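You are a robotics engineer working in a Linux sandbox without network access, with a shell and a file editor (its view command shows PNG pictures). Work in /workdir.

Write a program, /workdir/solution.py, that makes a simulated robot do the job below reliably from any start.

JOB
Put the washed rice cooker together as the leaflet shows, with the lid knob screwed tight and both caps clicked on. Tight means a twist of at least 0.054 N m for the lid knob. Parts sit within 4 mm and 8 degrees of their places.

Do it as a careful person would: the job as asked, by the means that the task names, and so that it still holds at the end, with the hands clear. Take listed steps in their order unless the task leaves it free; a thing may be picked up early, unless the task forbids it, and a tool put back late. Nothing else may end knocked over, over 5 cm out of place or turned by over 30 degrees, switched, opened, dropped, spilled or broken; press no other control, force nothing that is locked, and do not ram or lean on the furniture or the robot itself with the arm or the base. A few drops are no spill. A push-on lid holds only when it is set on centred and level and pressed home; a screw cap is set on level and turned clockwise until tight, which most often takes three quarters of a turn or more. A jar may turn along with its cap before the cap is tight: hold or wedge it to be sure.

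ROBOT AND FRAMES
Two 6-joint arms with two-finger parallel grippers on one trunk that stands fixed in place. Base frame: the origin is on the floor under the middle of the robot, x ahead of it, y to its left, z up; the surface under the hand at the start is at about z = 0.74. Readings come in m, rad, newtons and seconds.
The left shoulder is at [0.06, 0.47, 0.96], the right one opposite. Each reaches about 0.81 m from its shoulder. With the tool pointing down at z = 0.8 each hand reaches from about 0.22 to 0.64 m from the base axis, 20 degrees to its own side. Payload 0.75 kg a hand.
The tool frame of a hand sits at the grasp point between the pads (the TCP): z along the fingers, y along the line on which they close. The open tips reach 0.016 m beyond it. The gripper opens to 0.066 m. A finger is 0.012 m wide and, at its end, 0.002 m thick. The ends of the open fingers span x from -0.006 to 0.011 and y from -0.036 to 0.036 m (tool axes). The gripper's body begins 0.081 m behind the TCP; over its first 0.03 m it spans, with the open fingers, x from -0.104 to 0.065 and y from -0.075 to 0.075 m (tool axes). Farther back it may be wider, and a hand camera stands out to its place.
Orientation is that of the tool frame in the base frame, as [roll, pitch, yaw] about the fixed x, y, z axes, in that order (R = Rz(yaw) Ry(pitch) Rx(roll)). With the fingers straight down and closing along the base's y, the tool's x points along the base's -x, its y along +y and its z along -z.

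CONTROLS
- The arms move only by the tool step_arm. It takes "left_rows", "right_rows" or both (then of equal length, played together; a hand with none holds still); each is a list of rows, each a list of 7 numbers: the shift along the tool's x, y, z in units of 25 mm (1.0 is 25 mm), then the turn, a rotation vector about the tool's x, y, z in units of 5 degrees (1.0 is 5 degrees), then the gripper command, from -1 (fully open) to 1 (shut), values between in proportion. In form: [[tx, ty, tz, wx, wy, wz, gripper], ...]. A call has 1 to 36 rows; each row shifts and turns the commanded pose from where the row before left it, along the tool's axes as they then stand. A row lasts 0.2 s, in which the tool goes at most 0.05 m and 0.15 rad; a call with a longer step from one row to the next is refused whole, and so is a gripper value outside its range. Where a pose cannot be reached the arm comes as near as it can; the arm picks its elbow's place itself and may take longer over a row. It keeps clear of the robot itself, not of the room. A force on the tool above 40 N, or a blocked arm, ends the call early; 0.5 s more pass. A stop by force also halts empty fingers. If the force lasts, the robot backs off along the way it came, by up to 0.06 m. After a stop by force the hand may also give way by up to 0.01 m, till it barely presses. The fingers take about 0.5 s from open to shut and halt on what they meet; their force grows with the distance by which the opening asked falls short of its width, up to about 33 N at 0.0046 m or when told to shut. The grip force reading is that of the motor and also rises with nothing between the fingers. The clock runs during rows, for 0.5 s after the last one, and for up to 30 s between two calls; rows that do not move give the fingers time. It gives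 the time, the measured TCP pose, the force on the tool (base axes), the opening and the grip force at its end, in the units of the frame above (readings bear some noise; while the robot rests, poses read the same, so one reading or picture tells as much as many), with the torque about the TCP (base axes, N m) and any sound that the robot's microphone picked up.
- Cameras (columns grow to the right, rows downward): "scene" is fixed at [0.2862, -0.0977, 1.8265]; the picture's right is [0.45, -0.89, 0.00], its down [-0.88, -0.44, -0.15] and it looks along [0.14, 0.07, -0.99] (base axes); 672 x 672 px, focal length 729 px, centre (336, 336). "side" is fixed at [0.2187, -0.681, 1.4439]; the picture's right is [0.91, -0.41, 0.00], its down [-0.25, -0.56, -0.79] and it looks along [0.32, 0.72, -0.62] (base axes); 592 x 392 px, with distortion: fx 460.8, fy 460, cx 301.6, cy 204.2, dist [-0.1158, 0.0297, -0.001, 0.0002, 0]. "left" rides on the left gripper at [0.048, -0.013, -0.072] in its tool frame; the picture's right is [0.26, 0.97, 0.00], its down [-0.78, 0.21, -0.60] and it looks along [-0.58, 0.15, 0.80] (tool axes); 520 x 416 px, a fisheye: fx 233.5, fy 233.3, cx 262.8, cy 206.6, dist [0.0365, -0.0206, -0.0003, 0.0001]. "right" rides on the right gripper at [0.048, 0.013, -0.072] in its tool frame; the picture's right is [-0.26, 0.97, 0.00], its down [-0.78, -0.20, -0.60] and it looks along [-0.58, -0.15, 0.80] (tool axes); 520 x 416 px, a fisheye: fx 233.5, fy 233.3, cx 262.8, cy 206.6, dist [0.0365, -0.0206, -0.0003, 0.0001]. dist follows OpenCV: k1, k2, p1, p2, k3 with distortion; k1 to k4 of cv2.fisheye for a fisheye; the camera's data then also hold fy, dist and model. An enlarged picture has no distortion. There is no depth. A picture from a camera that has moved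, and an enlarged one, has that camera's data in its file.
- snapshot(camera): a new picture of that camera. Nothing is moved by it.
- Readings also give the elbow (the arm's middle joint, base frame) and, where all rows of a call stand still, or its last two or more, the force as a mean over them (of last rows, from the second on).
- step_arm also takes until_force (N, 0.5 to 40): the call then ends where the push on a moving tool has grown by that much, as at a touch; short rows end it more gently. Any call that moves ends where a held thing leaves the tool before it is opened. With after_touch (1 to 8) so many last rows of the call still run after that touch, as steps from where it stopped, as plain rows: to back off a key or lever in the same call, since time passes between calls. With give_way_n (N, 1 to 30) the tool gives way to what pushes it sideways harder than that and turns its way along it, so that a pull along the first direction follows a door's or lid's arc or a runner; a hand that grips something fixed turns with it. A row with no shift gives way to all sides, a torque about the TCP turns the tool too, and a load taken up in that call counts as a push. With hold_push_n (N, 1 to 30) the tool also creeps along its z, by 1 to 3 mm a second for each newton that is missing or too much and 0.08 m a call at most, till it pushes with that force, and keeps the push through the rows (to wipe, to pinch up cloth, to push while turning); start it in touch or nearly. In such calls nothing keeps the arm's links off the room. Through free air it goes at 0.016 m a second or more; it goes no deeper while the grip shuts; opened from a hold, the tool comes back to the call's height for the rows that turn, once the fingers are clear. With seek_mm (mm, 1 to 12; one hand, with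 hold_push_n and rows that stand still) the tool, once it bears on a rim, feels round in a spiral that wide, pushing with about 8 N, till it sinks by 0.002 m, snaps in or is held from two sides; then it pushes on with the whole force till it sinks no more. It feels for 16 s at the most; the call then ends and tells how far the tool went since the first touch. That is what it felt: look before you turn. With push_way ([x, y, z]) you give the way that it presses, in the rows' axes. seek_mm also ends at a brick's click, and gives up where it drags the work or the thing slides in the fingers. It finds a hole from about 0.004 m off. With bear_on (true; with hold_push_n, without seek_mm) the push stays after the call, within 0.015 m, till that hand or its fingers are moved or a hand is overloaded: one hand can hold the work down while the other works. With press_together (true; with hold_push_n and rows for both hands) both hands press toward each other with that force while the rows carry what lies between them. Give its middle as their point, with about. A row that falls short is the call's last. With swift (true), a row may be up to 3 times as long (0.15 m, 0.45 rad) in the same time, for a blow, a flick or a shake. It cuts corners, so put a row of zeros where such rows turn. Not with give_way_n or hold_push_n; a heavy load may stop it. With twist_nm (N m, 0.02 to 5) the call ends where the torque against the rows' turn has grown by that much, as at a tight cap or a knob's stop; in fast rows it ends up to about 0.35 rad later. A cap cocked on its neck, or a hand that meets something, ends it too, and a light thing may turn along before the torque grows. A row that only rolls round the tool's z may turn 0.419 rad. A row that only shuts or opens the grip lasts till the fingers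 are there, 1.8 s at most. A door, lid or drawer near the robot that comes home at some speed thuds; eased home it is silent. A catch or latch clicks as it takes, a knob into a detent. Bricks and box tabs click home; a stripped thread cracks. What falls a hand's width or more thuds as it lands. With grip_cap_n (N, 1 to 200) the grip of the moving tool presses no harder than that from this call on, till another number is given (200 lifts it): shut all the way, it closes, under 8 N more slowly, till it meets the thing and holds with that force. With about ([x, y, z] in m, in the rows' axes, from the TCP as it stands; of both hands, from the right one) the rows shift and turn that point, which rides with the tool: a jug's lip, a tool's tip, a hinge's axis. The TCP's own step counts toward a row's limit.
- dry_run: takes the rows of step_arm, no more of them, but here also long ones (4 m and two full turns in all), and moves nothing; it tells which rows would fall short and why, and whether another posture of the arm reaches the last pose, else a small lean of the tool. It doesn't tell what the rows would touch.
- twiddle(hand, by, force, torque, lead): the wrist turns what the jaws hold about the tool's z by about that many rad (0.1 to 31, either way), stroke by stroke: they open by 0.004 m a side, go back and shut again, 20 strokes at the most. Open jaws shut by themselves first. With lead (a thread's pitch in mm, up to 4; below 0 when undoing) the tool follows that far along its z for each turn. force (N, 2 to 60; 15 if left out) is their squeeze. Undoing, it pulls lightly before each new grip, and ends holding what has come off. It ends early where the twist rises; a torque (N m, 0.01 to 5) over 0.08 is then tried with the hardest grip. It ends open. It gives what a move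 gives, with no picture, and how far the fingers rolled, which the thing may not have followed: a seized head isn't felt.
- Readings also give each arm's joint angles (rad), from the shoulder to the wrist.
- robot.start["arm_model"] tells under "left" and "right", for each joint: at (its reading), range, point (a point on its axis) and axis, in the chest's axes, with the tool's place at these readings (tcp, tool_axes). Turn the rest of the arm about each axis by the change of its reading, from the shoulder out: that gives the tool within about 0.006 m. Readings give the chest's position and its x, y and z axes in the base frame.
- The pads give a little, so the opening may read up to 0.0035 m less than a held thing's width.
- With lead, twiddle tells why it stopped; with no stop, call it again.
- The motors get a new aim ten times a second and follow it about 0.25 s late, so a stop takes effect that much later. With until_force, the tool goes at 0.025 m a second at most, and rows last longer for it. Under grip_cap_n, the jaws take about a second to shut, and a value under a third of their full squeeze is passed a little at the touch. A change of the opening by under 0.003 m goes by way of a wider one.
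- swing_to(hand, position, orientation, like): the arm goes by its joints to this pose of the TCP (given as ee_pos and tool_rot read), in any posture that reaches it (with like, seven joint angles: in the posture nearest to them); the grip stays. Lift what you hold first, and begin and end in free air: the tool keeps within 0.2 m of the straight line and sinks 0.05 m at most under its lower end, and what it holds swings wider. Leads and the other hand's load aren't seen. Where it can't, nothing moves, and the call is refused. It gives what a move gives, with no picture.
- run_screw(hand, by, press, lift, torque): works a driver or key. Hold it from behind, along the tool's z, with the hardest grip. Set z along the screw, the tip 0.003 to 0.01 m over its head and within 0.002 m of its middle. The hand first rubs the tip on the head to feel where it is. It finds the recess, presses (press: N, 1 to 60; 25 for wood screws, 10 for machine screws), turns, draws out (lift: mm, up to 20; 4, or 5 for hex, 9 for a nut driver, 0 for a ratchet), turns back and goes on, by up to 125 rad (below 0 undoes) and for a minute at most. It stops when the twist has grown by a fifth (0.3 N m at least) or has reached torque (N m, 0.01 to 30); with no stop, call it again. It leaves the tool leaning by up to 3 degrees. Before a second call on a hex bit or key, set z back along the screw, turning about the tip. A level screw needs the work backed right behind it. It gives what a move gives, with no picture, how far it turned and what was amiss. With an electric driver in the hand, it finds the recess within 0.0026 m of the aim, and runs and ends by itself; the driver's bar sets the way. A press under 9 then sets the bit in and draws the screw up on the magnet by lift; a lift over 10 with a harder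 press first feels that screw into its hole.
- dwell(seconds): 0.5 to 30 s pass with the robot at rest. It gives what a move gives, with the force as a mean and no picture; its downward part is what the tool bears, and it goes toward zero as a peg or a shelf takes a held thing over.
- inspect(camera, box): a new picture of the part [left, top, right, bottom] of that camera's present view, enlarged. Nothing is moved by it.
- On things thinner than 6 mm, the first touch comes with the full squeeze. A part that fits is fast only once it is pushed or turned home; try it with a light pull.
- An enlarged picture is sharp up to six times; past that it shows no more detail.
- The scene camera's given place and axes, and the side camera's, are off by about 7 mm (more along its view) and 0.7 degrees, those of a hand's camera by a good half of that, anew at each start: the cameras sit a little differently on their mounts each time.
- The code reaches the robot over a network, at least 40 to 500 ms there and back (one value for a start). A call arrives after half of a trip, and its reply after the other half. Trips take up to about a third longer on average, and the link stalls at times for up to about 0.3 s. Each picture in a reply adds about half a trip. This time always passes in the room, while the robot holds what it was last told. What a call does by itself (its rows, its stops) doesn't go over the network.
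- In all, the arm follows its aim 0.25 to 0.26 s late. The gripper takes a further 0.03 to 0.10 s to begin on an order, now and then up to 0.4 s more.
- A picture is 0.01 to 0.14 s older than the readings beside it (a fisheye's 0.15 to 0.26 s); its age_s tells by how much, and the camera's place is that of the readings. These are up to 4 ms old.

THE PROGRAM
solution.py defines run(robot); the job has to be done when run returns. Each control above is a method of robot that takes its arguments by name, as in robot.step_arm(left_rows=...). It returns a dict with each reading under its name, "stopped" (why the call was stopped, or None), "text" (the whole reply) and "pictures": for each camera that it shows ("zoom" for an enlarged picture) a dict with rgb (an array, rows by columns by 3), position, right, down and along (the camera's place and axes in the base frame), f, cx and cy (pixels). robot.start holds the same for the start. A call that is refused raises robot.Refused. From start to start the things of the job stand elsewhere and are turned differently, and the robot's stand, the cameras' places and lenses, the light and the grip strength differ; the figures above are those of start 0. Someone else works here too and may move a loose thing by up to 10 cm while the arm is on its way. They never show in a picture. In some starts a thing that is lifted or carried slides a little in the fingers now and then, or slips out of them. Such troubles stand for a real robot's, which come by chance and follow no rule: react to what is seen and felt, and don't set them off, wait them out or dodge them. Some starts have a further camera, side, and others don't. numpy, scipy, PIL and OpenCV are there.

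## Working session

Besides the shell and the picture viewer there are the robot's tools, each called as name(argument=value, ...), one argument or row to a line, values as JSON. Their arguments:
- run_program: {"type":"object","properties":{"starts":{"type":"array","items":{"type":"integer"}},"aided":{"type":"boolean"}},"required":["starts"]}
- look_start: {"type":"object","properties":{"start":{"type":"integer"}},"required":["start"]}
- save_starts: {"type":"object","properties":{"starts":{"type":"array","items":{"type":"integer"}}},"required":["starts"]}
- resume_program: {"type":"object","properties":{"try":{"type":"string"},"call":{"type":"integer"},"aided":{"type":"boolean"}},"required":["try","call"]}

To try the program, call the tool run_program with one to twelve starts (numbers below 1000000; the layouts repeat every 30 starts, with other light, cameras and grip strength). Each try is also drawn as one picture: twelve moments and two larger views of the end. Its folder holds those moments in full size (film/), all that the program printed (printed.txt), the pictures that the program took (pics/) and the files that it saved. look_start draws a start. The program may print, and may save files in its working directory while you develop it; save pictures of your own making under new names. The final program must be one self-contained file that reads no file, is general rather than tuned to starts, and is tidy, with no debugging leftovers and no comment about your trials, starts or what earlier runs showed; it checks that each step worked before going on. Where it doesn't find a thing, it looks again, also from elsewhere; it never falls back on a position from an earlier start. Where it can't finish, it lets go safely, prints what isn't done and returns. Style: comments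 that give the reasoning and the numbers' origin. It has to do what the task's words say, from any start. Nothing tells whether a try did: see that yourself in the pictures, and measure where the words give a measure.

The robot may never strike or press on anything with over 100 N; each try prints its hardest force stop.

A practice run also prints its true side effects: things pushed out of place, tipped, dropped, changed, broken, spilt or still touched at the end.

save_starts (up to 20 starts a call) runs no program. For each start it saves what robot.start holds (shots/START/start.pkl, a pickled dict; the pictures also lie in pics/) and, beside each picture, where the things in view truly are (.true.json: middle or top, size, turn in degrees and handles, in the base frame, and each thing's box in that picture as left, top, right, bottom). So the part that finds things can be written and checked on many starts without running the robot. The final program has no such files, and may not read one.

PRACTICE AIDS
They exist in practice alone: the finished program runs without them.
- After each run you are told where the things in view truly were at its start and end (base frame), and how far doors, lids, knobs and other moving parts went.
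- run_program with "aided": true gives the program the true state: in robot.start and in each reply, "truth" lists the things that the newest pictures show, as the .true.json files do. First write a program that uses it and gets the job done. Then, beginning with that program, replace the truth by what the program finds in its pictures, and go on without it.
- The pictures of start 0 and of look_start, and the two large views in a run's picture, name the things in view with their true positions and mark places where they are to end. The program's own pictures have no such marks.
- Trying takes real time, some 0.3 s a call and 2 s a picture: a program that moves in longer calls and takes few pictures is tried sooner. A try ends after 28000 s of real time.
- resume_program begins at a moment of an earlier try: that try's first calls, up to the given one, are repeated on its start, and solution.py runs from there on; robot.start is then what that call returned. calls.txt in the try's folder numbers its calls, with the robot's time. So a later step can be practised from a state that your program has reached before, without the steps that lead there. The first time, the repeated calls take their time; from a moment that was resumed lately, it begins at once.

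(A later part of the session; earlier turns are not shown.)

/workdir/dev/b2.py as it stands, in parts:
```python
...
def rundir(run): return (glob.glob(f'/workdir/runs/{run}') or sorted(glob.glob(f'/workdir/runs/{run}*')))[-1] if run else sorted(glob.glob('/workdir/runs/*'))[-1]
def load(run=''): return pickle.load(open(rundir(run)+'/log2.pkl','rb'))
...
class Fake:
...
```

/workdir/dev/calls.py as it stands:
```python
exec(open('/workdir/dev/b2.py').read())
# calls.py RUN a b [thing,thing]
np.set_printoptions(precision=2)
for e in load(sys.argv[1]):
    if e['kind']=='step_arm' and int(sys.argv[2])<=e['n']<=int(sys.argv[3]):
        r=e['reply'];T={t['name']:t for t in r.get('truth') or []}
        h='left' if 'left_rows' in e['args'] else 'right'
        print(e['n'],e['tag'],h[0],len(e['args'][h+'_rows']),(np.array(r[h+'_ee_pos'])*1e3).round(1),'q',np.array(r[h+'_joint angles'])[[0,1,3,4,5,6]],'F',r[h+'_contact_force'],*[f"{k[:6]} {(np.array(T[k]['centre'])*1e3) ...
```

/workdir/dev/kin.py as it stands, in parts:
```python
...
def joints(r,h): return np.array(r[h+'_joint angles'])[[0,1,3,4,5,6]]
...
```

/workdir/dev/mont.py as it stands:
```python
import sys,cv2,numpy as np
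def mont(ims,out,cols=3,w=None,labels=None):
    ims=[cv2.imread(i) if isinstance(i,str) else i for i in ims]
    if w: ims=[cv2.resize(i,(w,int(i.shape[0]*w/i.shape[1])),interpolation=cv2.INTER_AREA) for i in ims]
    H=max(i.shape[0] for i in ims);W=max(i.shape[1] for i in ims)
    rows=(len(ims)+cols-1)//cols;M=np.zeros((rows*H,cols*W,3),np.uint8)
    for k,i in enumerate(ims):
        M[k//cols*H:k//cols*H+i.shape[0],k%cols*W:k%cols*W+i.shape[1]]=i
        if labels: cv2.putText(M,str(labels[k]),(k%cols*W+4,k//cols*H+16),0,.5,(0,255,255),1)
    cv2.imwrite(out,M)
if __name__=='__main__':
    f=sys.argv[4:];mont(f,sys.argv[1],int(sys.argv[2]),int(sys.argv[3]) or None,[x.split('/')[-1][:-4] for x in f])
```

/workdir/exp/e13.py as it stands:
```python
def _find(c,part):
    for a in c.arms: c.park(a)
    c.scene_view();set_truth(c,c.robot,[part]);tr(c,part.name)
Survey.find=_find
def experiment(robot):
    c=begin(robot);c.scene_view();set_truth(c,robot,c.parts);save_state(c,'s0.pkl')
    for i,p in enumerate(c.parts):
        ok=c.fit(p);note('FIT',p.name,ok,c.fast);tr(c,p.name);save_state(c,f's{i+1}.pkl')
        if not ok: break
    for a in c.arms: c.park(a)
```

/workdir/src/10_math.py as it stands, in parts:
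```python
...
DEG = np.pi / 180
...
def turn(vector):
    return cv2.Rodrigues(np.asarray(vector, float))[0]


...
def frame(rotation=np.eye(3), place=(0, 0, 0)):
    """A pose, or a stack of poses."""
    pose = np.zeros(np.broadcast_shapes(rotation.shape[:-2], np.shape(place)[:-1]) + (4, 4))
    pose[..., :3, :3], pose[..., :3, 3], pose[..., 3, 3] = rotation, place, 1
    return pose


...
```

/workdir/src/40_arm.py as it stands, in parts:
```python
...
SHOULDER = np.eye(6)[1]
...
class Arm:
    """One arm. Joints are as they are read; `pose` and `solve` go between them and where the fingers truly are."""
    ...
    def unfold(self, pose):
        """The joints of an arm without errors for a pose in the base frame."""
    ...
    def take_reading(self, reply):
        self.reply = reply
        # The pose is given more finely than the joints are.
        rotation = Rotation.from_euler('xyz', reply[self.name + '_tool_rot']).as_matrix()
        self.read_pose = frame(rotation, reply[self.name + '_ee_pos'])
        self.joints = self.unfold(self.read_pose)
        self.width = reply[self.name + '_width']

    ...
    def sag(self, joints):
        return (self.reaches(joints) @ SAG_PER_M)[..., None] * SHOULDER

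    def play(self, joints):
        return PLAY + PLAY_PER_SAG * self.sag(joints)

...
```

```bash
cd /workdir && sed -i "s/np.array(r\[h+'_joint angles'\])\[\[0,1,3,4,5,6\]\]/(np.array(r[h+'_joint angles'])[[0,1,3,4,5,6]]*1e3).astype(int)/" dev/calls.py && python3 dev/calls.py 027_start2 272 280 "cooker lid"; python3 dev/calls.py 027_start2 93 103 "drip cup,rice cooker";  python3 dev/calls.py 027_start2 197 206 "cooker lid"; python3 dev/calls.py 027_start2 121 146 "inner pot,rice cooker" | cut -c1-45,80-220
```

```text
272 screw l 2 [563.6  58.8 920.1] q [  494   956   677   719  1222 -1283] F [5.7, -2.4, 1.1] cooker [565  52 889] y-171 t0 
273 screw l 22 [560.   50.3 946.9] q [ 909 1002  532 -785 1325 1316] F [-9.1, 12.9, -1.9] cooker [565  52 889] y-171 t0 
274 screw l 4 [558.8  49.7 934.4] q [ 913 1028  520 -784 1335 1318] F [-9.2, 12.9, -1.2] cooker [565  52 889] y-171 t0 
275 screw l 3 [557.7  49.7 930.9] q [ 913 1028  529 -778 1332 1314] F [-7.8, 11.3, -0.7] cooker [565  52 889] y-171 t0 
276 screw l 3 [557.8  49.6 929.8] q [ 913 1030  529 -778 1332 1314] F [-1.2, 2.1, 0.7] cooker [565  52 889] y-171 t0 
277 screw l 3 [558.3  50.  921.4] q [ 913 1030  560 -791 1307 1332] F [5.1, -6.4, 1.3] cooker [565  52 889] y-171 t0 
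278 screw l 2 [558.1  49.9 921.1] q [ 915 1030  564 -794 1307 1333] F [4.1, -5.0, 3.0] cooker [564  56 889] y-171 t0 
279 screw l 4 [558.5  49.7 921. ] q [ 915 1038  545 -794 1316 1328] F [-10.2, 13.5, 1.6] cooker [564  55 889] y-171 t0 
280 screw l 23 [564.   57.9 913. ] q [  494   965   686   726  1208 -1290] F [-11.5, 5.8, 1.9] cooker [565  55 889] y-172 t0 
94 put l 3 [568.  151.9 861.4] q [  494   934   752   202  1342 -1103] F [-2.0, 1.8, 0.5] drip c [568 154 844] y-90 t0 rice c [551  65 802] y-90 t0 
95 put l 3 [566.9 150.5 858.1] q [  494   935   759   209  1332 -1112] F [4.0, -1.2, 1.5] drip c [567 152 840] y-90 t0 rice c [551  65 802] y-90 t0 
96 put l 3 [566.1 152.3 855.2] q [  494   939   763   204  1333 -1112] F [-6.4, 3.9, 0.4] drip c [566 154 837] y-91 t0 rice c [551  65 802] y-90 t0 
97 put l 3 [566.2 151.9 849.7] q [  496   942   773   204  1318 -1108] F [6.0, -2.8, 1.6] drip c [566 154 832] y-90 t0 rice c [551  65 802] y-90 t0 
98 put l 3 [565.5 152.  846.8] q [  496   949   771   204  1321 -1110] F [-10.7, 6.0, 0.6] drip c [565 154 829] y-90 t1 rice c [551  65 802] y-90 t0 
99 put l 3 [567.3 151.9 846.3] q [  496   963   745   202  1337 -1110] F [-15.5, 9.9, 0.0] drip c [567 154 828] y-91 t1 rice c [551  65 802] y-90 t0 
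100 put l 3 [569.  151.4 840.9] q [  496   976   740   197  1326 -1108] F [2.5, -0.4, 3.8] drip c [569 154 823] y-90 t1 rice c [552  65 802] y-91 t0 
101 put l 4 [569.3 151.5 836.6] q [  496   974   756   197  1307 -1115] F [-3.7, 3.4, 8.9] drip c [569 154 819] y-91 t1 rice c [552  65 803] y-91 t0 
102 put l 3 [569.2 151.4 836.7] q [  496   974   756   199  1306 -1117] F [7.1, -1.9, 8.3] drip c [569 154 819] y-91 t1 rice c [552  65 802] y-91 t0 
103 put l 2 [569.4 150.7 837.8] q [  496   974   752   201  1307 -1119] F [7.5, -4.7, 1.9] drip c [568 154 819] y-91 t0 rice c [552  65 802] y-91 t0 
198 put r 4 [564.3  49.4 930. ] q [ 845 1026  518 -222  848  393] F [0.5, 2.0, 1.6] cooker [569  53 905] y-86 t1 
199 put r 3 [562.8  48.3 915.6] q [ 845 1028  555 -222  826  389] F [3.2, 5.0, 0.2] cooker [567  52 890] y-85 t1 
200 put r 3 [563.8  47.5 915.5] q [ 843 1028  557 -222  824  386] F [-7.5, -9.2, -1.7] cooker [568  51 890] y-85 t1 
201 put r 3 [565.4  47.  917.1] q [ 843 1031  546 -234  827  398] F [-9.1, -12.2, -3.4] cooker [570  51 892] y-86 t1 
202 put r 3 [563.5  48.7 917. ] q [ 848 1031  546 -237  829  403] F [-8.5, -11.4, -2.0] cooker [568  52 892] y-86 t1 
203 put r 3 [563.3  51.6 914.5] q [ 850 1049  518 -227  836  393] F [-9.5, -12.3, -2.5] cooker [568  55 889] y-86 t0 
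204 put r 3 [564.7  52.3 913.9] q [ 848 1051  522 -229  822  391] F [7.1, 7.1, 5.1] cooker [569  56 889] y-86 t0 
205 put r 2 [564.2  52.8 913.5] q [ 850 1047  531 -230  815  391] F [6.0, 8.9, 6.3] cooker [569  56 889] y-86 t0 
206 put r 7 [562.7  51.3 953. ] q [ 850 1075  342 -202  979  342] F [-7.7, -8.2, -1.4] cooker [569  56 889] y-86 t0 
122 put l 4 [516.2  76.4 943.2] q [  738   82 -3.1, 1.3] inner  [570  51 899] y-134 t4 rice c [552  65 802] y-91 t0 
123 put l 3 [515.2  75.5 939.5] q [  744   82 -3.6, 1.2] inner  [569  51 895] y-134 t4 rice c [552  65 802] y-91 t0 
124 put l 3 [514.2  75.5 937. ] q [  747   82 -4.5, 1.9] inner  [568  51 892] y-134 t4 rice c [552  65 802] y-91 t0 
125 put l 3 [514.9  73.3 937.2] q [  749   82 0.5, -0.5] inner  [569  48 893] y-134 t4 rice c [552  65 802] y-91 t0 
126 put l 3 [514.5  74.2 936.4] q [  749   82, 0.1, -1.3] inner  [568  50 892] y-134 t4 rice c [552  65 802] y-91 t0 
127 put l 3 [514.4  74.3 934. ] q [  749   82 -4.0, 0.9] inner  [568  50 890] y-134 t4 rice c [552  65 802] y-91 t0 
128 put l 3 [514.4  74.3 933.8] q [  749   82, 7.0, -3.1] inner  [568  49 889] y-134 t4 rice c [552  65 802] y-91 t0 
129 put l 3 [515.1  73.5 935. ] q [  749   831, 11.2, -4.9] inner  [569  49 890] y-134 t4 rice c [552  65 802] y-91 t0 
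130 put l 3 [515.7  73.1 934.9] q [  749   83 -1.6, 4.1] inner  [569  48 891] y-134 t4 rice c [552  65 803] y-91 t0 
131 put l 3 [515.2  74.1 927.5] q [  749   83 -2.9, 1.1] inner  [569  50 883] y-134 t4 rice c [552  65 802] y-91 t0 
132 put l 3 [515.2  74.1 925.4] q [  749   84, 1.4, -0.4] inner  [569  50 881] y-134 t4 rice c [552  65 802] y-91 t0 
133 put l 3 [515.2  74.2 922. ] q [  749   84, 9.0, -3.7] inner  [569  50 877] y-134 t5 rice c [552  65 802] y-91 t0 
134 put l 4 [514.5  74.4 913.2] q [  749   84 -4.3, 1.6] inner  [568  51 868] y-134 t5 rice c [552  65 802] y-91 t0 
135 put l 3 [515.5  74.4 909.8] q [  749   859, 10.3, -2.9] inner  [569  51 865] y-134 t5 rice c [552  65 802] y-91 t0 
136 put l 3 [517.2  72.6 909.2] q [  749   85, 2.5, 1.0] inner  [570  49 864] y-134 t5 rice c [553  64 804] y-91 t1 
137 put l 3 [516.3  73.5 906.1] q [  749   85, 5.3, 0.4] inner  [570  50 861] y-134 t5 rice c [553  64 803] y-91 t1 
138 put l 3 [516.9  72.2 904.1] q [  750   85, 0.3, 3.2] inner  [571  48 859] y-134 t5 rice c [553  63 804] y-91 t2 
139 put l 3 [515.2  74.6 894.3] q [  750   85, 4.4, 1.0] inner  [569  51 849] y-134 t5 rice c [552  64 803] y-91 t0 
140 put l 3 [515.9  73.9 890.2] q [  747   863, 10.9, -0.8] inner  [569  50 845] y-134 t5 rice c [553  64 804] y-91 t1 
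141 put l 3 [518.   71.4 886.5] q [  745   87 -1.9, 2.2] inner  [571  47 841] y-134 t5 rice c [554  62 805] y-91 t3 
142 put l 3 [517.1  72.8 884.9] q [  745   87, 9.2, -0.5] inner  [570  48 840] y-134 t4 rice c [554  63 805] y-91 t3 
143 put l 3 [517.   73.2 884.3] q [  744   870, 7.1, 0.5] inner  [570  49 840] y-134 t5 rice c [553  63 804] y-91 t2 
144 put l 3 [517.1  73.9 880.1] q [  744   87 -2.3, 3.7] inner  [571  49 837] y-135 t4 rice c [554  63 805] y-91 t2 
145 put l 3 [517.1  74.  879.8] q [  744   87, -2.5, 2.9] inner  [571  49 837] y-135 t3 rice c [554  63 805] y-91 t2 
146 put l 2 [518.6  74.9 879.7] q [  740   87 -0.7, -0.1] inner  [567  53 835] y-134 t1 rice c [553  65 802] y-91 t0 
```

```bash
cd /workdir && cat > dev/aims.py <<'E'
exec(open('/workdir/dev/b2.py').read())
def aims(run):
    d=rundir(run);S=pickle.load(open(d+'/start.pkl','rb'));A={h:Arm(Fake(S),h) for h in('left','right')}
    C={h:A[h].read_pose.copy() for h in A};out=[]
    for e in load(run):
        if e['kind']!='step_arm': continue
        for h in A:
            if h+'_rows' not in e['args']: continue
            a=A[h];q0=a.joints.copy();c0=a.unfold(C[h])
            for r in e['args'][h+'_rows']: C[h]=C[h]@frame(turn(np.array(r[3:6])*5*DEG),np.array(r[:3])*.025)
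            a.take_reading(e['reply'])
            bad=bool(e['reply']['stopped']) or 'out of reach' in e['reply']['text']
            if bad: C[h]=a.read_pose.copy()
            out.append(dict(n=e['n'],h=h,tag=e['tag'],q0=q0,q=a.joints.copy(),c0=c0,c=a.unfold(C[h]),C=C[h].copy(),bad=bad,sag=a.sag(a.joints)[1],play=a.play(a.joints),F=e['reply'][h+'_contact_force'],arm=a))
    return out
if __name__=='__main__' and len(sys.argv)>3:
    np.set_printoptions(precision=0)
    for o in aims(sys.argv[1]):
        if int(sys.argv[2])<=o['n']<=int(sys.argv[3]): print(o['n'],o['h'][0],'q',o['q'][1:3]*1e3,'daim',(o['c']-o['c0'])*1e3,'dq',(o['q']-o['q0'])*1e3,'lead',(o['c']-o['q']+o['sag']*SHOULDER)*1e3,'play %.0f'%(o['play'][1]*1e3))
E
python3 dev/aims.py 027_start2 264 290;python3 dev/aims.py 027_start2 47 70; python3 dev/aims.py 027_start2 88 103; python3 dev/aims.py 027_start2 192 204
```

```text
265 l q [1066.  385.] daim [  815.  1424. -1524.  -764.  -195.  1159.] dq [  835.  1459. -1587.  -768.  -167.  1163.] lead [  4.  -1.  57. -19. -24.  21.] play 23
266 l q [1064.  481.] daim [  1.   4.  34.  -6. -13.  28.] dq [  2.  -2.  95. -14. -38.  51.] lead [  3.   5.  -4. -10.   1.  -2.] play 23
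267 l q [1064.  465.] daim [  0.   7. -15.   2.  -0.  16.] dq [  0.  -0. -15.   1.   7.   7.] lead [ 3. 13. -4. -9. -5.  6.] play 23
268 l q [1063.  462.] daim [0. 0. 0. 0. 0. 0.] dq [ 0. -1. -4.  1. -2.  4.] lead [  2.  14.  -0. -11.  -3.   2.] play 23
269 l q [1062.  469.] daim [-0. 16.  1. -0. -0.  0.] dq [-0. -1.  7. -2. -4.  3.] lead [ 2. 31. -7. -9.  1. -1.] play 23
270 l q [956. 672.] daim [ -422.  -104.   196.  1503.  -139. -2577.] dq [ -419.  -106.   204.  1496.  -144. -2570.] lead [ -1.  33. -15.  -1.   6.  -8.] play 23
271 l q [955. 669.] daim [  0. -19.   1.   0.  -0.  -0.] dq [-0. -1. -3.  1.  8. -6.] lead [ -0.  15. -11.  -2.  -2.  -2.] play 23
272 l q [957. 675.] daim [0. 0. 0. 0. 0. 0.] dq [ -0.   2.   6.   3.  -5. -12.] lead [  0.  13. -17.  -5.   3.  10.] play 23
273 l q [1000.  537.] daim [  421.    60.  -118. -1513.    93.  2598.] dq [  417.    43.  -138. -1507.    99.  2601.] lead [  5.  31.   3. -11.  -2.   7.] play 23
274 l q [1028.  518.] daim [ 1. 12. 12.  9. -2. -0.] dq [  2.  29. -19.   3.  13.  -1.] lead [  4.  13.  35.  -5. -17.   7.] play 23
275 l q [1026.  532.] daim [-0.  0. 12.  0. -6. -0.] dq [ 0. -3. 13.  5. -5. -3.] lead [  4.  17.  33. -10. -18.  10.] play 23
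276 l q [1028.  531.] daim [-0.  0.  9. -8. -7.  7.] dq [ 0.  2. -1. -0. -0. -0.] lead [  4.  15.  43. -17. -24.  16.] play 23
277 l q [1025.  568.] daim [-0.  1.  7. -6. -6.  7.] dq [ -0.  -3.  37. -11. -26.  18.] lead [  4.  18.  14. -12.  -4.   6.] play 23
278 l q [1026.  568.] daim [0. 0. 0. 0. 0. 0.] dq [ 1.  1.  0. -5.  1.  3.] lead [ 2. 17. 13. -7. -5.  2.] play 23
279 l q [1036.  549.] daim [-0. 17. -0. -0. -0.  0.] dq [  0.  10. -19.   1.  10.  -5.] lead [  2.  24.  32.  -8. -14.   8.] play 23
280 l q [964. 687.] daim [ -422.   -57.   105.  1520.   -88. -2629.] dq [ -420.   -72.   138.  1523.  -106. -2620.] lead [  0.  39.  -1. -11.   4.  -1.] play 23
281 l q [965. 684.] daim [  0. -13.  -0.   0.   0.   0.] dq [-0.  1. -3. -3.  5. -0.] lead [ 0. 25.  2. -8. -1. -1.] play 23
282 l q [964. 688.] daim [0. 0. 0. 0. 0. 0.] dq [-2. -1.  5.  8.  2. -5.] lead [  2.  25.  -3. -16.  -4.   4.] play 23
283 l q [1016.  557.] daim [  422.    52.  -121. -1522.    99.  2625.] dq [  418.    52.  -131. -1524.    99.  2620.] lead [  6.  26.   7. -14.  -3.   9.] play 23
284 l q [1022.  546.] daim [ 2.  2. -0.  7. -4.  1.] dq [  4.   7. -11.   1.   5.   3.] lead [  4.  21.  18.  -9. -12.   7.] play 23
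285 l q [1020.  551.] daim [-4.  0.  4.  3. -2. -8.] dq [-1. -2.  5.  2. -7. -1.] lead [ 1. 24. 17. -7. -7.  0.] play 23
286 l q [1020.  558.] daim [-1.  0.  5.  1.  5. -0.] dq [ 0. -0.  7. -1. -1.  2.] lead [-1. 24. 15. -5. -1. -2.] play 23
287 l q [1020.  556.] daim [0. 0. 0. 0. 0. 0.] dq [-0.  1. -1.  1.  2. -4.] lead [-1. 24. 16. -6. -3.  2.] play 23
288 l q [1020.  558.] daim [-0. 17. -0.  0.  0. -0.] dq [ 0. -0.  2. -2. -1.  2.] lead [-1. 41. 14. -3. -1. -0.] play 23
289 l q [956. 683.] daim [ -418.   -59.    96.  1508.   -86. -2604.] dq [ -421.   -64.   125.  1518.   -98. -2612.] lead [  2.  46. -14. -14.  10.   8.] play 23
290 l q [957. 682.] daim [  0. -18.  -1.  -0.   0.   0.] dq [ 0.  1. -1.  0.  1. -0.] lead [  2.  27. -14. -14.  10.   9.] play 23
47 l q [ 661. 1486.] daim [ 951. 1059. -486. -329. -578. 1550.] dq [ 960. 1068. -492. -343. -566. 1567.] lead [ 6. 23.  3. -3. -3.  3.] play 19
49 l q [ 697. 1484.] daim [  1.  42.   0. -13. -42.  17.] dq [  6.  36.  -1. -18. -37.  24.] lead [ 1. 30.  4.  2. -7. -5.] play 20
50 l q [ 719. 1483.] daim [ -5.  21.   0.   2. -13.  -2.] dq [  0.  22.  -1.   4. -13.  -5.] lead [-4. 28.  5.  1. -7. -2.] play 20
51 l q [ 724. 1485.] daim [-6.  8. -0. -0. -8.  6.] dq [ -6.   5.   2.  -1. -14.   4.] lead [-4. 32.  4.  2. -1. -0.] play 20
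52 l q [ 732. 1484.] daim [-0.  5.  0. -0.  4.  0.] dq [-0.  9. -1.  2.  7.  0.] lead [-4. 28.  5. -1. -4. -1.] play 20
53 l q [ 733. 1484.] daim [ -1.  -0.  -0.   0. -10.  -6.] dq [-3.  0.  0.  0. -7. -7.] lead [-3. 28.  5. -1. -6.  0.] play 20
54 l q [ 732. 1484.] daim [0. 0. 0. 0. 0. 0.] dq [-1. -0.  1.  1. -5. -2.] lead [-2. 29.  4. -1. -2.  2.] play 20
55 l q [ 669. 1483.] daim [  0. -97. -10.  18.  70. -30.] dq [  0. -63.  -2.  14.  69. -28.] lead [-2. -5. -5.  3. -1.  1.] play 19
56 l q [833. 983.] daim [-164.  197. -486.   87.  168. -678.] dq [-160.  164. -500.   91.  178. -672.] lead [ -6.  31.   9.  -1. -11.  -5.] play 22
57 l q [846. 984.] daim [ -4.   6.  19.  -0. -31.  -1.] dq [ -6.  13.   0.   5. -23. -10.] lead [ -4.  25.  27.  -6. -19.   4.] play 22
58 l q [ 847. 1003.] daim [  5.   0.  16.  -8. -10.  10.] dq [  1.   1.  19. -11. -12.   8.] lead [  0.  24.  24.  -3. -17.   6.] play 22
59 l q [ 846. 1011.] daim [ 3.  4. -0.  0. -5.  6.] dq [  1.  -1.   8.   1. -13.   4.] lead [ 2. 29. 16. -4. -9.  7.] play 22
62 l q [ 847. 1046.] daim [  9.   1.  40. -28. -40.  22.] dq [  9.   1.  35. -27. -36.  22.] lead [  2.  28.  21.  -5. -13.   7.] play 22
63 l q [ 848. 1056.] daim [ 0.  5. -0. -0. -9.  4.] dq [  1.   0.  10.   0. -17.   5.] lead [ 1. 33. 10. -6. -6.  6.] play 22
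64 l q [ 848. 1058.] daim [-0.  1. -1. -6.  0.  4.] dq [-0. -0.  2.  1. -1. -0.] lead [  1.  34.   7. -12.  -5.  10.] play 22
65 l q [ 849. 1060.] daim [-0.  2. -3. -5.  0.  2.] dq [ -0.   1.   2. -11.  -4.   6.] lead [ 2. 34.  3. -5. -1.  6.] play 22
66 l q [ 849. 1060.] daim [ 1.  1. -3.  5. -0. -5.] dq [ 0.  0. -1.  0.  0.  0.] lead [ 2. 35.  1. -0. -1.  1.] play 22
67 l q [ 858. 1050.] daim [ 0.  1. -2.  5. -0. -2.] dq [  1.   9. -10.   5.   7.  -0.] lead [ 2. 27.  8.  0. -9. -1.] play 22
68 l q [ 860. 1050.] daim [-0.  8. -0. -0. -2. -2.] dq [-0.  2.  0. -1. -6. -0.] lead [ 2. 32.  8.  1. -5. -3.] play 22
69 l q [ 868. 1048.] daim [-0.  6. -0. -0. -8.  0.] dq [-0.  8. -2.  1. -4.  0.] lead [  2.  31.  10.   0. -10.  -3.] play 22
70 l q [ 868. 1049.] daim [ 0. -8.  0.  0. -0.  0.] dq [-0. -0.  1.  1. -3. -6.] lead [ 2. 23.  9. -1. -7.  3.] play 22
88 l q [1036.  700.] daim [  0. -86. -26.  -6.  68.  23.] dq [  2. -48. -13.  -4.  59.  14.] lead [  0. -18.  10.  -5. -11.   7.] play 23
89 l q [884. 783.] daim [-377. -100.   79.  -21.   12.  235.] dq [-381. -152.   83.  -15.    6.  238.] lead [  4.  33.   6. -11.  -5.   4.] play 22
90 l q [902. 783.] daim [  3.  21. -14.  -3.  -0.  -0.] dq [ 3. 18.  1. -1. -6.  3.] lead [  4.  36.  -9. -13.   1.   1.] play 22
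91 l q [924. 755.] daim [ -0.  10. -13.  -3.   0.  -7.] dq [  0.  22. -29.  -5.  10.  -1.] lead [  4.  24.   7. -10.  -9.  -4.] play 23
94 l q [933. 753.] daim [ -0.  10.   2.   9.  -9. -10.] dq [-0.  8. -1.  1. -9. -8.] lead [ 4. 26. 10. -3. -8. -7.] play 23
95 l q [935. 762.] daim [-0.  4.  6.  4. -3. -4.] dq [ 1.  2.  8.  8. -9. -9.] lead [ 3. 28.  8. -7. -3. -2.] play 23
96 l q [937. 766.] daim [-0.  2.  5. -8.  0.  6.] dq [-0.  2.  5. -6.  1.  0.] lead [ 3. 28.  8. -9. -4.  4.] play 23
97 l q [943. 773.] daim [ 1.  0. -0. -0. -8.  4.] dq [  1.   6.   7.   0. -13.   4.] lead [ 4. 22.  1. -9.  1.  5.] play 23
98 l q [947. 774.] daim [ -0.  17. -12.  -1.  -0.  -9.] dq [ 0.  4.  1.  1. -0. -3.] lead [  3.  35. -12. -10.   1.  -1.] play 23
99 l q [963. 745.] daim [ -0.   7. -13.  -2.   0.  -0.] dq [ -1.  16. -29.  -2.  18.   0.] lead [  4.  26.   4. -10. -17.  -1.] play 23
100 l q [975. 739.] daim [  1.   3.  11.  -0. -15.   0.] dq [ 1. 12. -6. -6. -9.  2.] lead [  4.  17.  21.  -4. -23.  -3.] play 23
101 l q [974. 755.] daim [ -0.  12.   8.   1. -11.  -0.] dq [ -0.  -1.  16.   1. -20.  -6.] lead [  4.  30.  13.  -4. -14.   4.] play 23
102 l q [973. 757.] daim [  0. -10.   1.  -0.  -0.  -0.] dq [-0. -1.  2.  2. -1. -3.] lead [  4.  21.  12.  -6. -13.   7.] play 23
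103 l q [971. 758.] daim [0. 0. 0. 0. 0. 0.] dq [ 0. -2.  1.  2. -3. -2.] lead [  4.  23.  11.  -7. -11.   8.] play 23
192 r q [1011.  491.] daim [  518.   290.  -927. -1259.    22.  2145.] dq [  519.   255.  -945. -1254.    33.  2137.] lead [ -1.  16.  25. -10. -14.   9.] play 24
193 r q [1015.  509.] daim [ -1.   1.  23.   3. -18.   8.] dq [  0.   5.  18.  -4. -12.  14.] lead [ -3.  12.  30.  -3. -20.   3.] play 24
194 r q [1017.  511.] daim [ -1.   0.   8.   4. -10.  -3.] dq [-0.  1.  2.  2. -4. -1.] lead [ -3.  11.  36.  -2. -26.   1.] play 24
195 r q [1020.  510.] daim [-1.  0.  5.  2. -6. -2.] dq [ 0.  4. -2.  0. -0.  0.] lead [ -4.   8.  42.   0. -31.  -1.] play 24
198 r q [1024.  520.] daim [ -3.   2.  22.  13. -26. -11.] dq [ -4.   4.  11.  20. -22.  -9.] lead [ -3.   6.  54.  -8. -35.  -3.] play 24
199 r q [1025.  560.] daim [-0.  1. 12. -2. -6. -6.] dq [ -1.   1.  39.   0. -26.  -5.] lead [ -2.   6.  26. -10. -15.  -4.] play 24
200 r q [1026.  557.] daim [-0.  6. -6. -5. -0. 11.] dq [-2.  1. -2.  1.  1. -4.] lead [ -0.  11.  22. -15. -17.  11.] play 24
201 r q [1030.  547.] daim [ 3.  4. -6. -7. -0.  8.] dq [  0.   4. -10. -11.   4.  12.] lead [  2.  11.  27. -11. -21.   7.] play 24
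202 r q [1029.  549.] daim [ 3.  0.  0. -0. -0.  0.] dq [ 5. -0.  2. -7. -0.  7.] lead [  0.  11.  25.  -4. -21.  -0.] play 24
203 r q [1047.  522.] daim [-0. 10. -1.  0. -5. -3.] dq [  1.  18. -27.  11.   7. -12.] lead [ -1.   4.  51. -15. -33.   8.] play 24
204 r q [1049.  525.] daim [-0.  3. -0.  0.  0. -0.] dq [ -1.   2.   3.  -3. -13.   0.] lead [ -0.   5.  48. -12. -20.   8.] play 24
```

```bash
cd /workdir && ls && wc -l src/*.py dev/*.py exp/e13.py && cat src/10_math.py src/20_shape.py
```

```text
dev
exp
notes.txt
pics
runs
shots
solution.py
src
start0
t1.py
t2.py
t3.py
t4.py
t5.py
t6.py
t7.py
t8.py
t9.py
v
   100 src/10_math.py
   165 src/20_shape.py
   210 src/30_view.py
   314 src/40_arm.py
    75 src/50_things.py
    66 src/55_room.py
   149 src/60_cell.py
   196 src/70_plan.py
    85 src/75_survey.py
   231 src/80_hands.py
   132 src/90_job.py
    19 dev/aims.py
    35 dev/b2.py
    36 dev/ba.py
    36 dev/base.py
     4 dev/build.py
     8 dev/calls.py
    85 dev/hook.py
    19 dev/joints.py
    83 dev/kin.py
    19 dev/models.py
    12 dev/mont.py
     4 dev/pick.py
     5 dev/show.py
    28 dev/sim.py
    11 dev/slack.py
     5 dev/tr.py
    15 dev/truth.py
    10 exp/e13.py
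  2157 total
import copy
import itertools

import cv2
import numpy as np
from scipy.optimize import least_squares, nnls
from scipy.spatial import ConvexHull
from scipy.spatial.transform import Rotation

MM = 1e-3
DEG = np.pi / 180
X, Y, Z = np.eye(3)


# ---------------------------------------------------------------- poses

def turn(vector):
    return cv2.Rodrigues(np.asarray(vector, float))[0]


def turn_vector(matrix):
    return Rotation.from_matrix(matrix[:3, :3]).as_rotvec()


def turns(axis, angles):
    """Rotation matrices about one axis."""
    cross = np.cross(np.eye(3), axis)
    angles = np.asarray(angles, float)[..., None, None]
    return np.eye(3) + np.sin(angles) * cross + (1 - np.cos(angles)) * (cross @ cross)


def frame(rotation=np.eye(3), place=(0, 0, 0)):
    """A pose, or a stack of poses."""
    pose = np.zeros(np.broadcast_shapes(rotation.shape[:-2], np.shape(place)[:-1]) + (4, 4))
    pose[..., :3, :3], pose[..., :3, 3], pose[..., 3, 3] = rotation, place, 1
    return pose


def shift(vector):
    return frame(place=vector)


def spin(vector):
    return frame(turn(vector))


def inverse(pose):
    back = pose[..., :3, :3].swapaxes(-1, -2)
    return frame(back, -(back @ pose[..., :3, 3:])[..., 0])


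def carry(pose, points):
    if pose.ndim > 2:
        return points @ pose[..., :3, :3].swapaxes(-1, -2) + pose[..., None, :3, 3]
    return np.asarray(points, float) @ pose[:3, :3].T + pose[:3, 3]


def nudged(pose, step):
    """The pose shifted by step[:3] and turned about its own origin by step[3:], in the outer axes."""
    return frame(turn(step[3:]) @ pose[:3, :3], pose[:3, 3] + step[:3])


def gap(a, b):
    """The step that takes pose a to pose b (see nudged)."""
    return np.r_[b[:3, 3] - a[:3, 3], turn_vector(b[:3, :3] @ a[:3, :3].T)]


def norm(vectors):
    return np.linalg.norm(vectors, axis=-1)


def unit(vectors):
    return vectors / (norm(vectors)[..., None] + 1e-12)


def dot(a, b):
    return (a * b).sum(-1)


def heading(vector):
    return np.arctan2(vector[..., 1], vector[..., 0])


def wrap(angle, period=2 * np.pi):
    return (angle + period / 2) % period - period / 2


def tilt(pose):
    return np.arccos(np.clip(pose[..., 2, 2], -1, 1))



def between(a, b, count):
    """Poses on the straight way from a to b, without a."""
    return np.array([nudged(a, gap(a, b) * share) for share in np.arange(1, count + 1) / count])


def tool_pose(place, course, lean=0.0):
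    """Fingers down, then leant so that they point along the course. The hand's camera is on the near side."""
    return frame(turns(Z, course) @ turns(Y, np.pi - lean), place)

# ---------------------------------------------------------------- shapes

def cuboid(x0, x1, y0, y1, z0, z1):
    return [[(x0, y0, z), (x1, y0, z), (x1, y1, z), (x0, y1, z)] for z in (z0, z1)]


class Shape:
    """A rigid thing as the edges that a picture shows of it and the solids that hide them.

    Sizes are given in mm. An edge sample is a row of: point, tangent, the normals of the two faces
    that meet there, and the radius to which the edge is rounded.
    """

    def __init__(self):
        self.edges, self.blocks, self.cones, self.turned = np.zeros((0, 13)), [], [], []
        self.skin = np.zeros((0, 3))  # points on its surface

    def add_edge(self, points, tangent, face_a, face_b, radius):
        columns = [np.broadcast_to(c, points.shape) for c in (points, tangent, face_a, face_b)]
        self.edges = np.vstack([self.edges, np.column_stack(columns + [np.full(len(points), radius)])])

    def convex(self, ends, radius, spacing, sign):
        """Adds the edges of the solid between two like polygons and gives its planes."""
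        a, b = np.array(ends, float) * MM
        n = len(a)
        faces = [a, b] + [np.array([a[i], a[(i + 1) % n], b[(i + 1) % n], b[i]]) for i in range(n)]
        normals = [unit(np.cross(f[1] - f[0], f[2] - f[0]) * 1e6) for f in faces]
        normals = [m * np.sign(m @ (f[0] - np.vstack([a, b]).mean(0))) for m, f in zip(normals, faces)]
        for i in range(n if spacing else 0):
            j = (i + 1) % n
            for p, q, f, g in ((a[i], a[j], 0, i + 2), (b[i], b[j], 1, i + 2), (a[j], b[j], i + 2, j + 2)):
                count = max(1, int(norm(q - p) / MM / spacing + 0.37))
                share = 0.08 + 0.84 * (np.arange(count) + 0.5) / count
                self.add_edge(p + share[:, None] * (q - p), unit(q - p), sign * normals[f], sign * normals[g],
                              radius * MM)
        return np.array([[*m, m @ f[0]] for m, f in zip(normals, faces)])

    def block(self, ends, radius=0.0, hollow=None, spacing=1.5):
        outer = self.convex(ends, radius, spacing, 1)
        inner = None
        if hollow is not None:
            inner = self.convex(hollow, 0, spacing, -1)
            # The hollow's mouth lies in a face of the block, which is one of the faces at its edges.
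            for plane in outer:
                for columns in (slice(6, 9), slice(9, 12)):
                    at_mouth = abs(self.edges[:, :3] @ plane[:3] - plane[3]) < 1e-6
                    self.edges[at_mouth & (self.edges[:, columns] @ plane[:3] < -0.999), columns] = plane[:3]
                inner[abs(inner - plane).max(1) < 1e-6, 3] += 1
            inner[:, 3] += 0.05 * MM
        self.blocks.append((outer, inner))
        low, high = np.array(ends, float) * MM
        rings = np.linspace(low, high, 5)
        self.skin = np.vstack([self.skin, np.linspace(rings, np.roll(rings, 1, 1), 4, False).reshape(-1, 3)])
        return self

    def hull(self, points):
        """A solid that only hides things."""
        self.blocks.append((ConvexHull(np.array(points, float) * MM).equations * [1, 1, 1, -1], None))
        return self

    def lathe(self, profile, at=(0, 0), count=48):
        """A turned solid about z. The profile (r, z, rounding) runs outward below and inward on top.

        A corner without a rounding shows no usable edge.
        """
        corners = np.array([p[:2] for p in profile], float) * MM
        along = unit(np.diff(corners, axis=0) * 1e3)
        outward = np.column_stack([along[:, 1], -along[:, 0]])
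        angle = np.arange(count) * 2 * np.pi / count
        radial = np.column_stack([np.cos(angle), np.sin(angle), 0 * angle])
        middle = np.array([*at, 0]) * MM
        for i in range(1, len(profile) - 1):
            if len(profile[i]) == 3:
                faces = [radial * r + Z * z for r, z in outward[i - 1:i + 1]]
                self.add_edge(middle + radial * corners[i, 0] + Z * corners[i, 1], np.cross(Z, radial), *faces,
                              profile[i][2] * MM)
        self.cones += [(middle, *p, *q) for p, q in zip(corners, corners[1:])]
        self.turned.append((middle, np.vstack([corners[:1] * [0, 1], corners, corners[-1:] * [0, 1]])))
        self.skin = np.vstack([self.skin] + [middle + r * radial[::count // 16] + z * Z for r, z in corners if r])
        return self

    def distance(self, points):
        """From each point to the solid, below zero inside. Off a block's corners it comes out a little short."""
        least = np.full(len(points), np.inf)
        for outer, inner in self.blocks:
            away = (points @ outer[:, :3].T - outer[:, 3]).max(1)
            if inner is not None:
                away = np.maximum(away, (inner[:, 3] - points @ inner[:, :3].T).min(1))
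            least = np.minimum(least, away)
        for middle, corners in self.turned:
            r, z = norm(points[:, :2] - middle[:2]), points[:, 2]
            square, inside = np.full(len(points), np.inf), np.zeros(len(points), bool)
            for (r0, z0), (dr, dz) in zip(corners, np.diff(corners, axis=0)):
                if dr or dz:
                    share = np.clip(((r - r0) * dr + (z - z0) * dz) / (dr * dr + dz * dz), 0, 1)
                    square = np.minimum(square, (r - r0 - share * dr) ** 2 + (z - z0 - share * dz) ** 2)
                if dz:
                    inside ^= ((z > z0) != (z > z0 + dz)) & (r < r0 + (z - z0) * dr / dz)
            least = np.minimum(least, np.where(inside, -1, 1) * np.sqrt(square))
        return least

    def hides(self, eye, points):
        ray = points - eye
        end = 1 - 0.3 * MM / norm(ray)
        hidden = np.zeros(len(points), bool)

        def span(planes):
            rate = ray @ planes[:, :3].T + 1e-12
            meet = (planes[:, 3] - planes[:, :3] @ eye) / rate
            return (np.where(rate < 0, meet, 0).max(1).clip(0),
                    np.minimum(np.where(rate > 0, meet, 1).min(1), end))

        for outer, inner in self.blocks:
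            enter, leave = span(outer)
            hit = enter < leave
            if inner is not None:
                free_from, free_to = span(inner)
                hit &= (free_from > enter) | (free_to < leave)
            hidden |= hit
        for middle, r0, z0, r1, z1 in self.cones:
            start = eye - middle
            if abs(z1 - z0) < 1e-6:
                t = (z0 - start[2]) / (ray[:, 2] + 1e-12)
                r = norm(start[:2] + t[:, None] * ray[:, :2])
                hidden |= (t > 0) & (t < end) & ((r - r0) * (r - r1) < 0)
                continue
            slope = (r1 - r0) / (z1 - z0)
            r_start, r_rate = r0 + slope * (start[2] - z0), slope * ray[:, 2]
            a = dot(ray[:, :2], ray[:, :2]) - r_rate ** 2 + 1e-15
            b = ray[:, :2] @ start[:2] - r_start * r_rate
            square = b * b - a * (start[:2] @ start[:2] - r_start ** 2)
            for root in (-1, 1):
                t = (-b + root * np.sqrt(abs(square))) / a
                z = start[2] + t * ray[:, 2]
                hidden |= (square > 0) & (t > 0) & (t < end) & ((z - z0) * (z - z1) < 0)
        return hidden

    def outline(self, eye):
        """Edge points and tangents as seen from the eye, a point just outside of each, and whether
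        the edge faces the eye at all and is a border of the silhouette."""
        point, tangent, a, b, radius = np.split(self.edges, [3, 6, 9, 12], axis=1)
        sight = unit(point - eye)
        shows_a, shows_b = dot(a, sight) < 0, dot(b, sight) < 0
        middle = unit(a + b)
        # On a rounded edge the silhouette lies where the sight line grazes the rounding.
        graze = unit(np.cross(tangent, sight))
        graze *= np.sign(dot(graze, middle))[:, None]
        border = shows_a != shows_b
        seen = point + radius * (np.where(border[:, None], graze, middle) - middle / dot(middle, a)[:, None])
        rows = [(seen, tangent, point + 0.15 * MM * middle, shows_a | shows_b, border)]
        for centre, r0, z0, r1, z1 in self.cones:
            if z1 - z0 > max(2 * abs(r1 - r0), 4 * MM) and min(r0, r1) > 0:
                start = eye - centre
                cosine = (r0 + (r1 - r0) / (z1 - z0) * (start[2] - z0)) / (norm(start[:2]) + 1e-9)
                share = np.linspace(0.2, 0.8, int(np.clip((z1 - z0) / (2 * MM) + 0.37, 3, 10)))[:, None]
                for side in (-1, 1):
                    angle = heading(start) + side * np.arccos(np.clip(cosine, -1, 1))
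                    radial = np.array([np.cos(angle), np.sin(angle), 0])
                    low, high = centre + r0 * radial + z0 * Z, centre + r1 * radial + z1 * Z
                    line = low + share * (high - low)
                    there = np.full(len(line), abs(cosine) < 0.95)
                    rows.append((line, 0 * line + unit(high - low), line + 0.15 * MM * radial, there, there))
        return [np.concatenate(column) for column in zip(*rows)]
```

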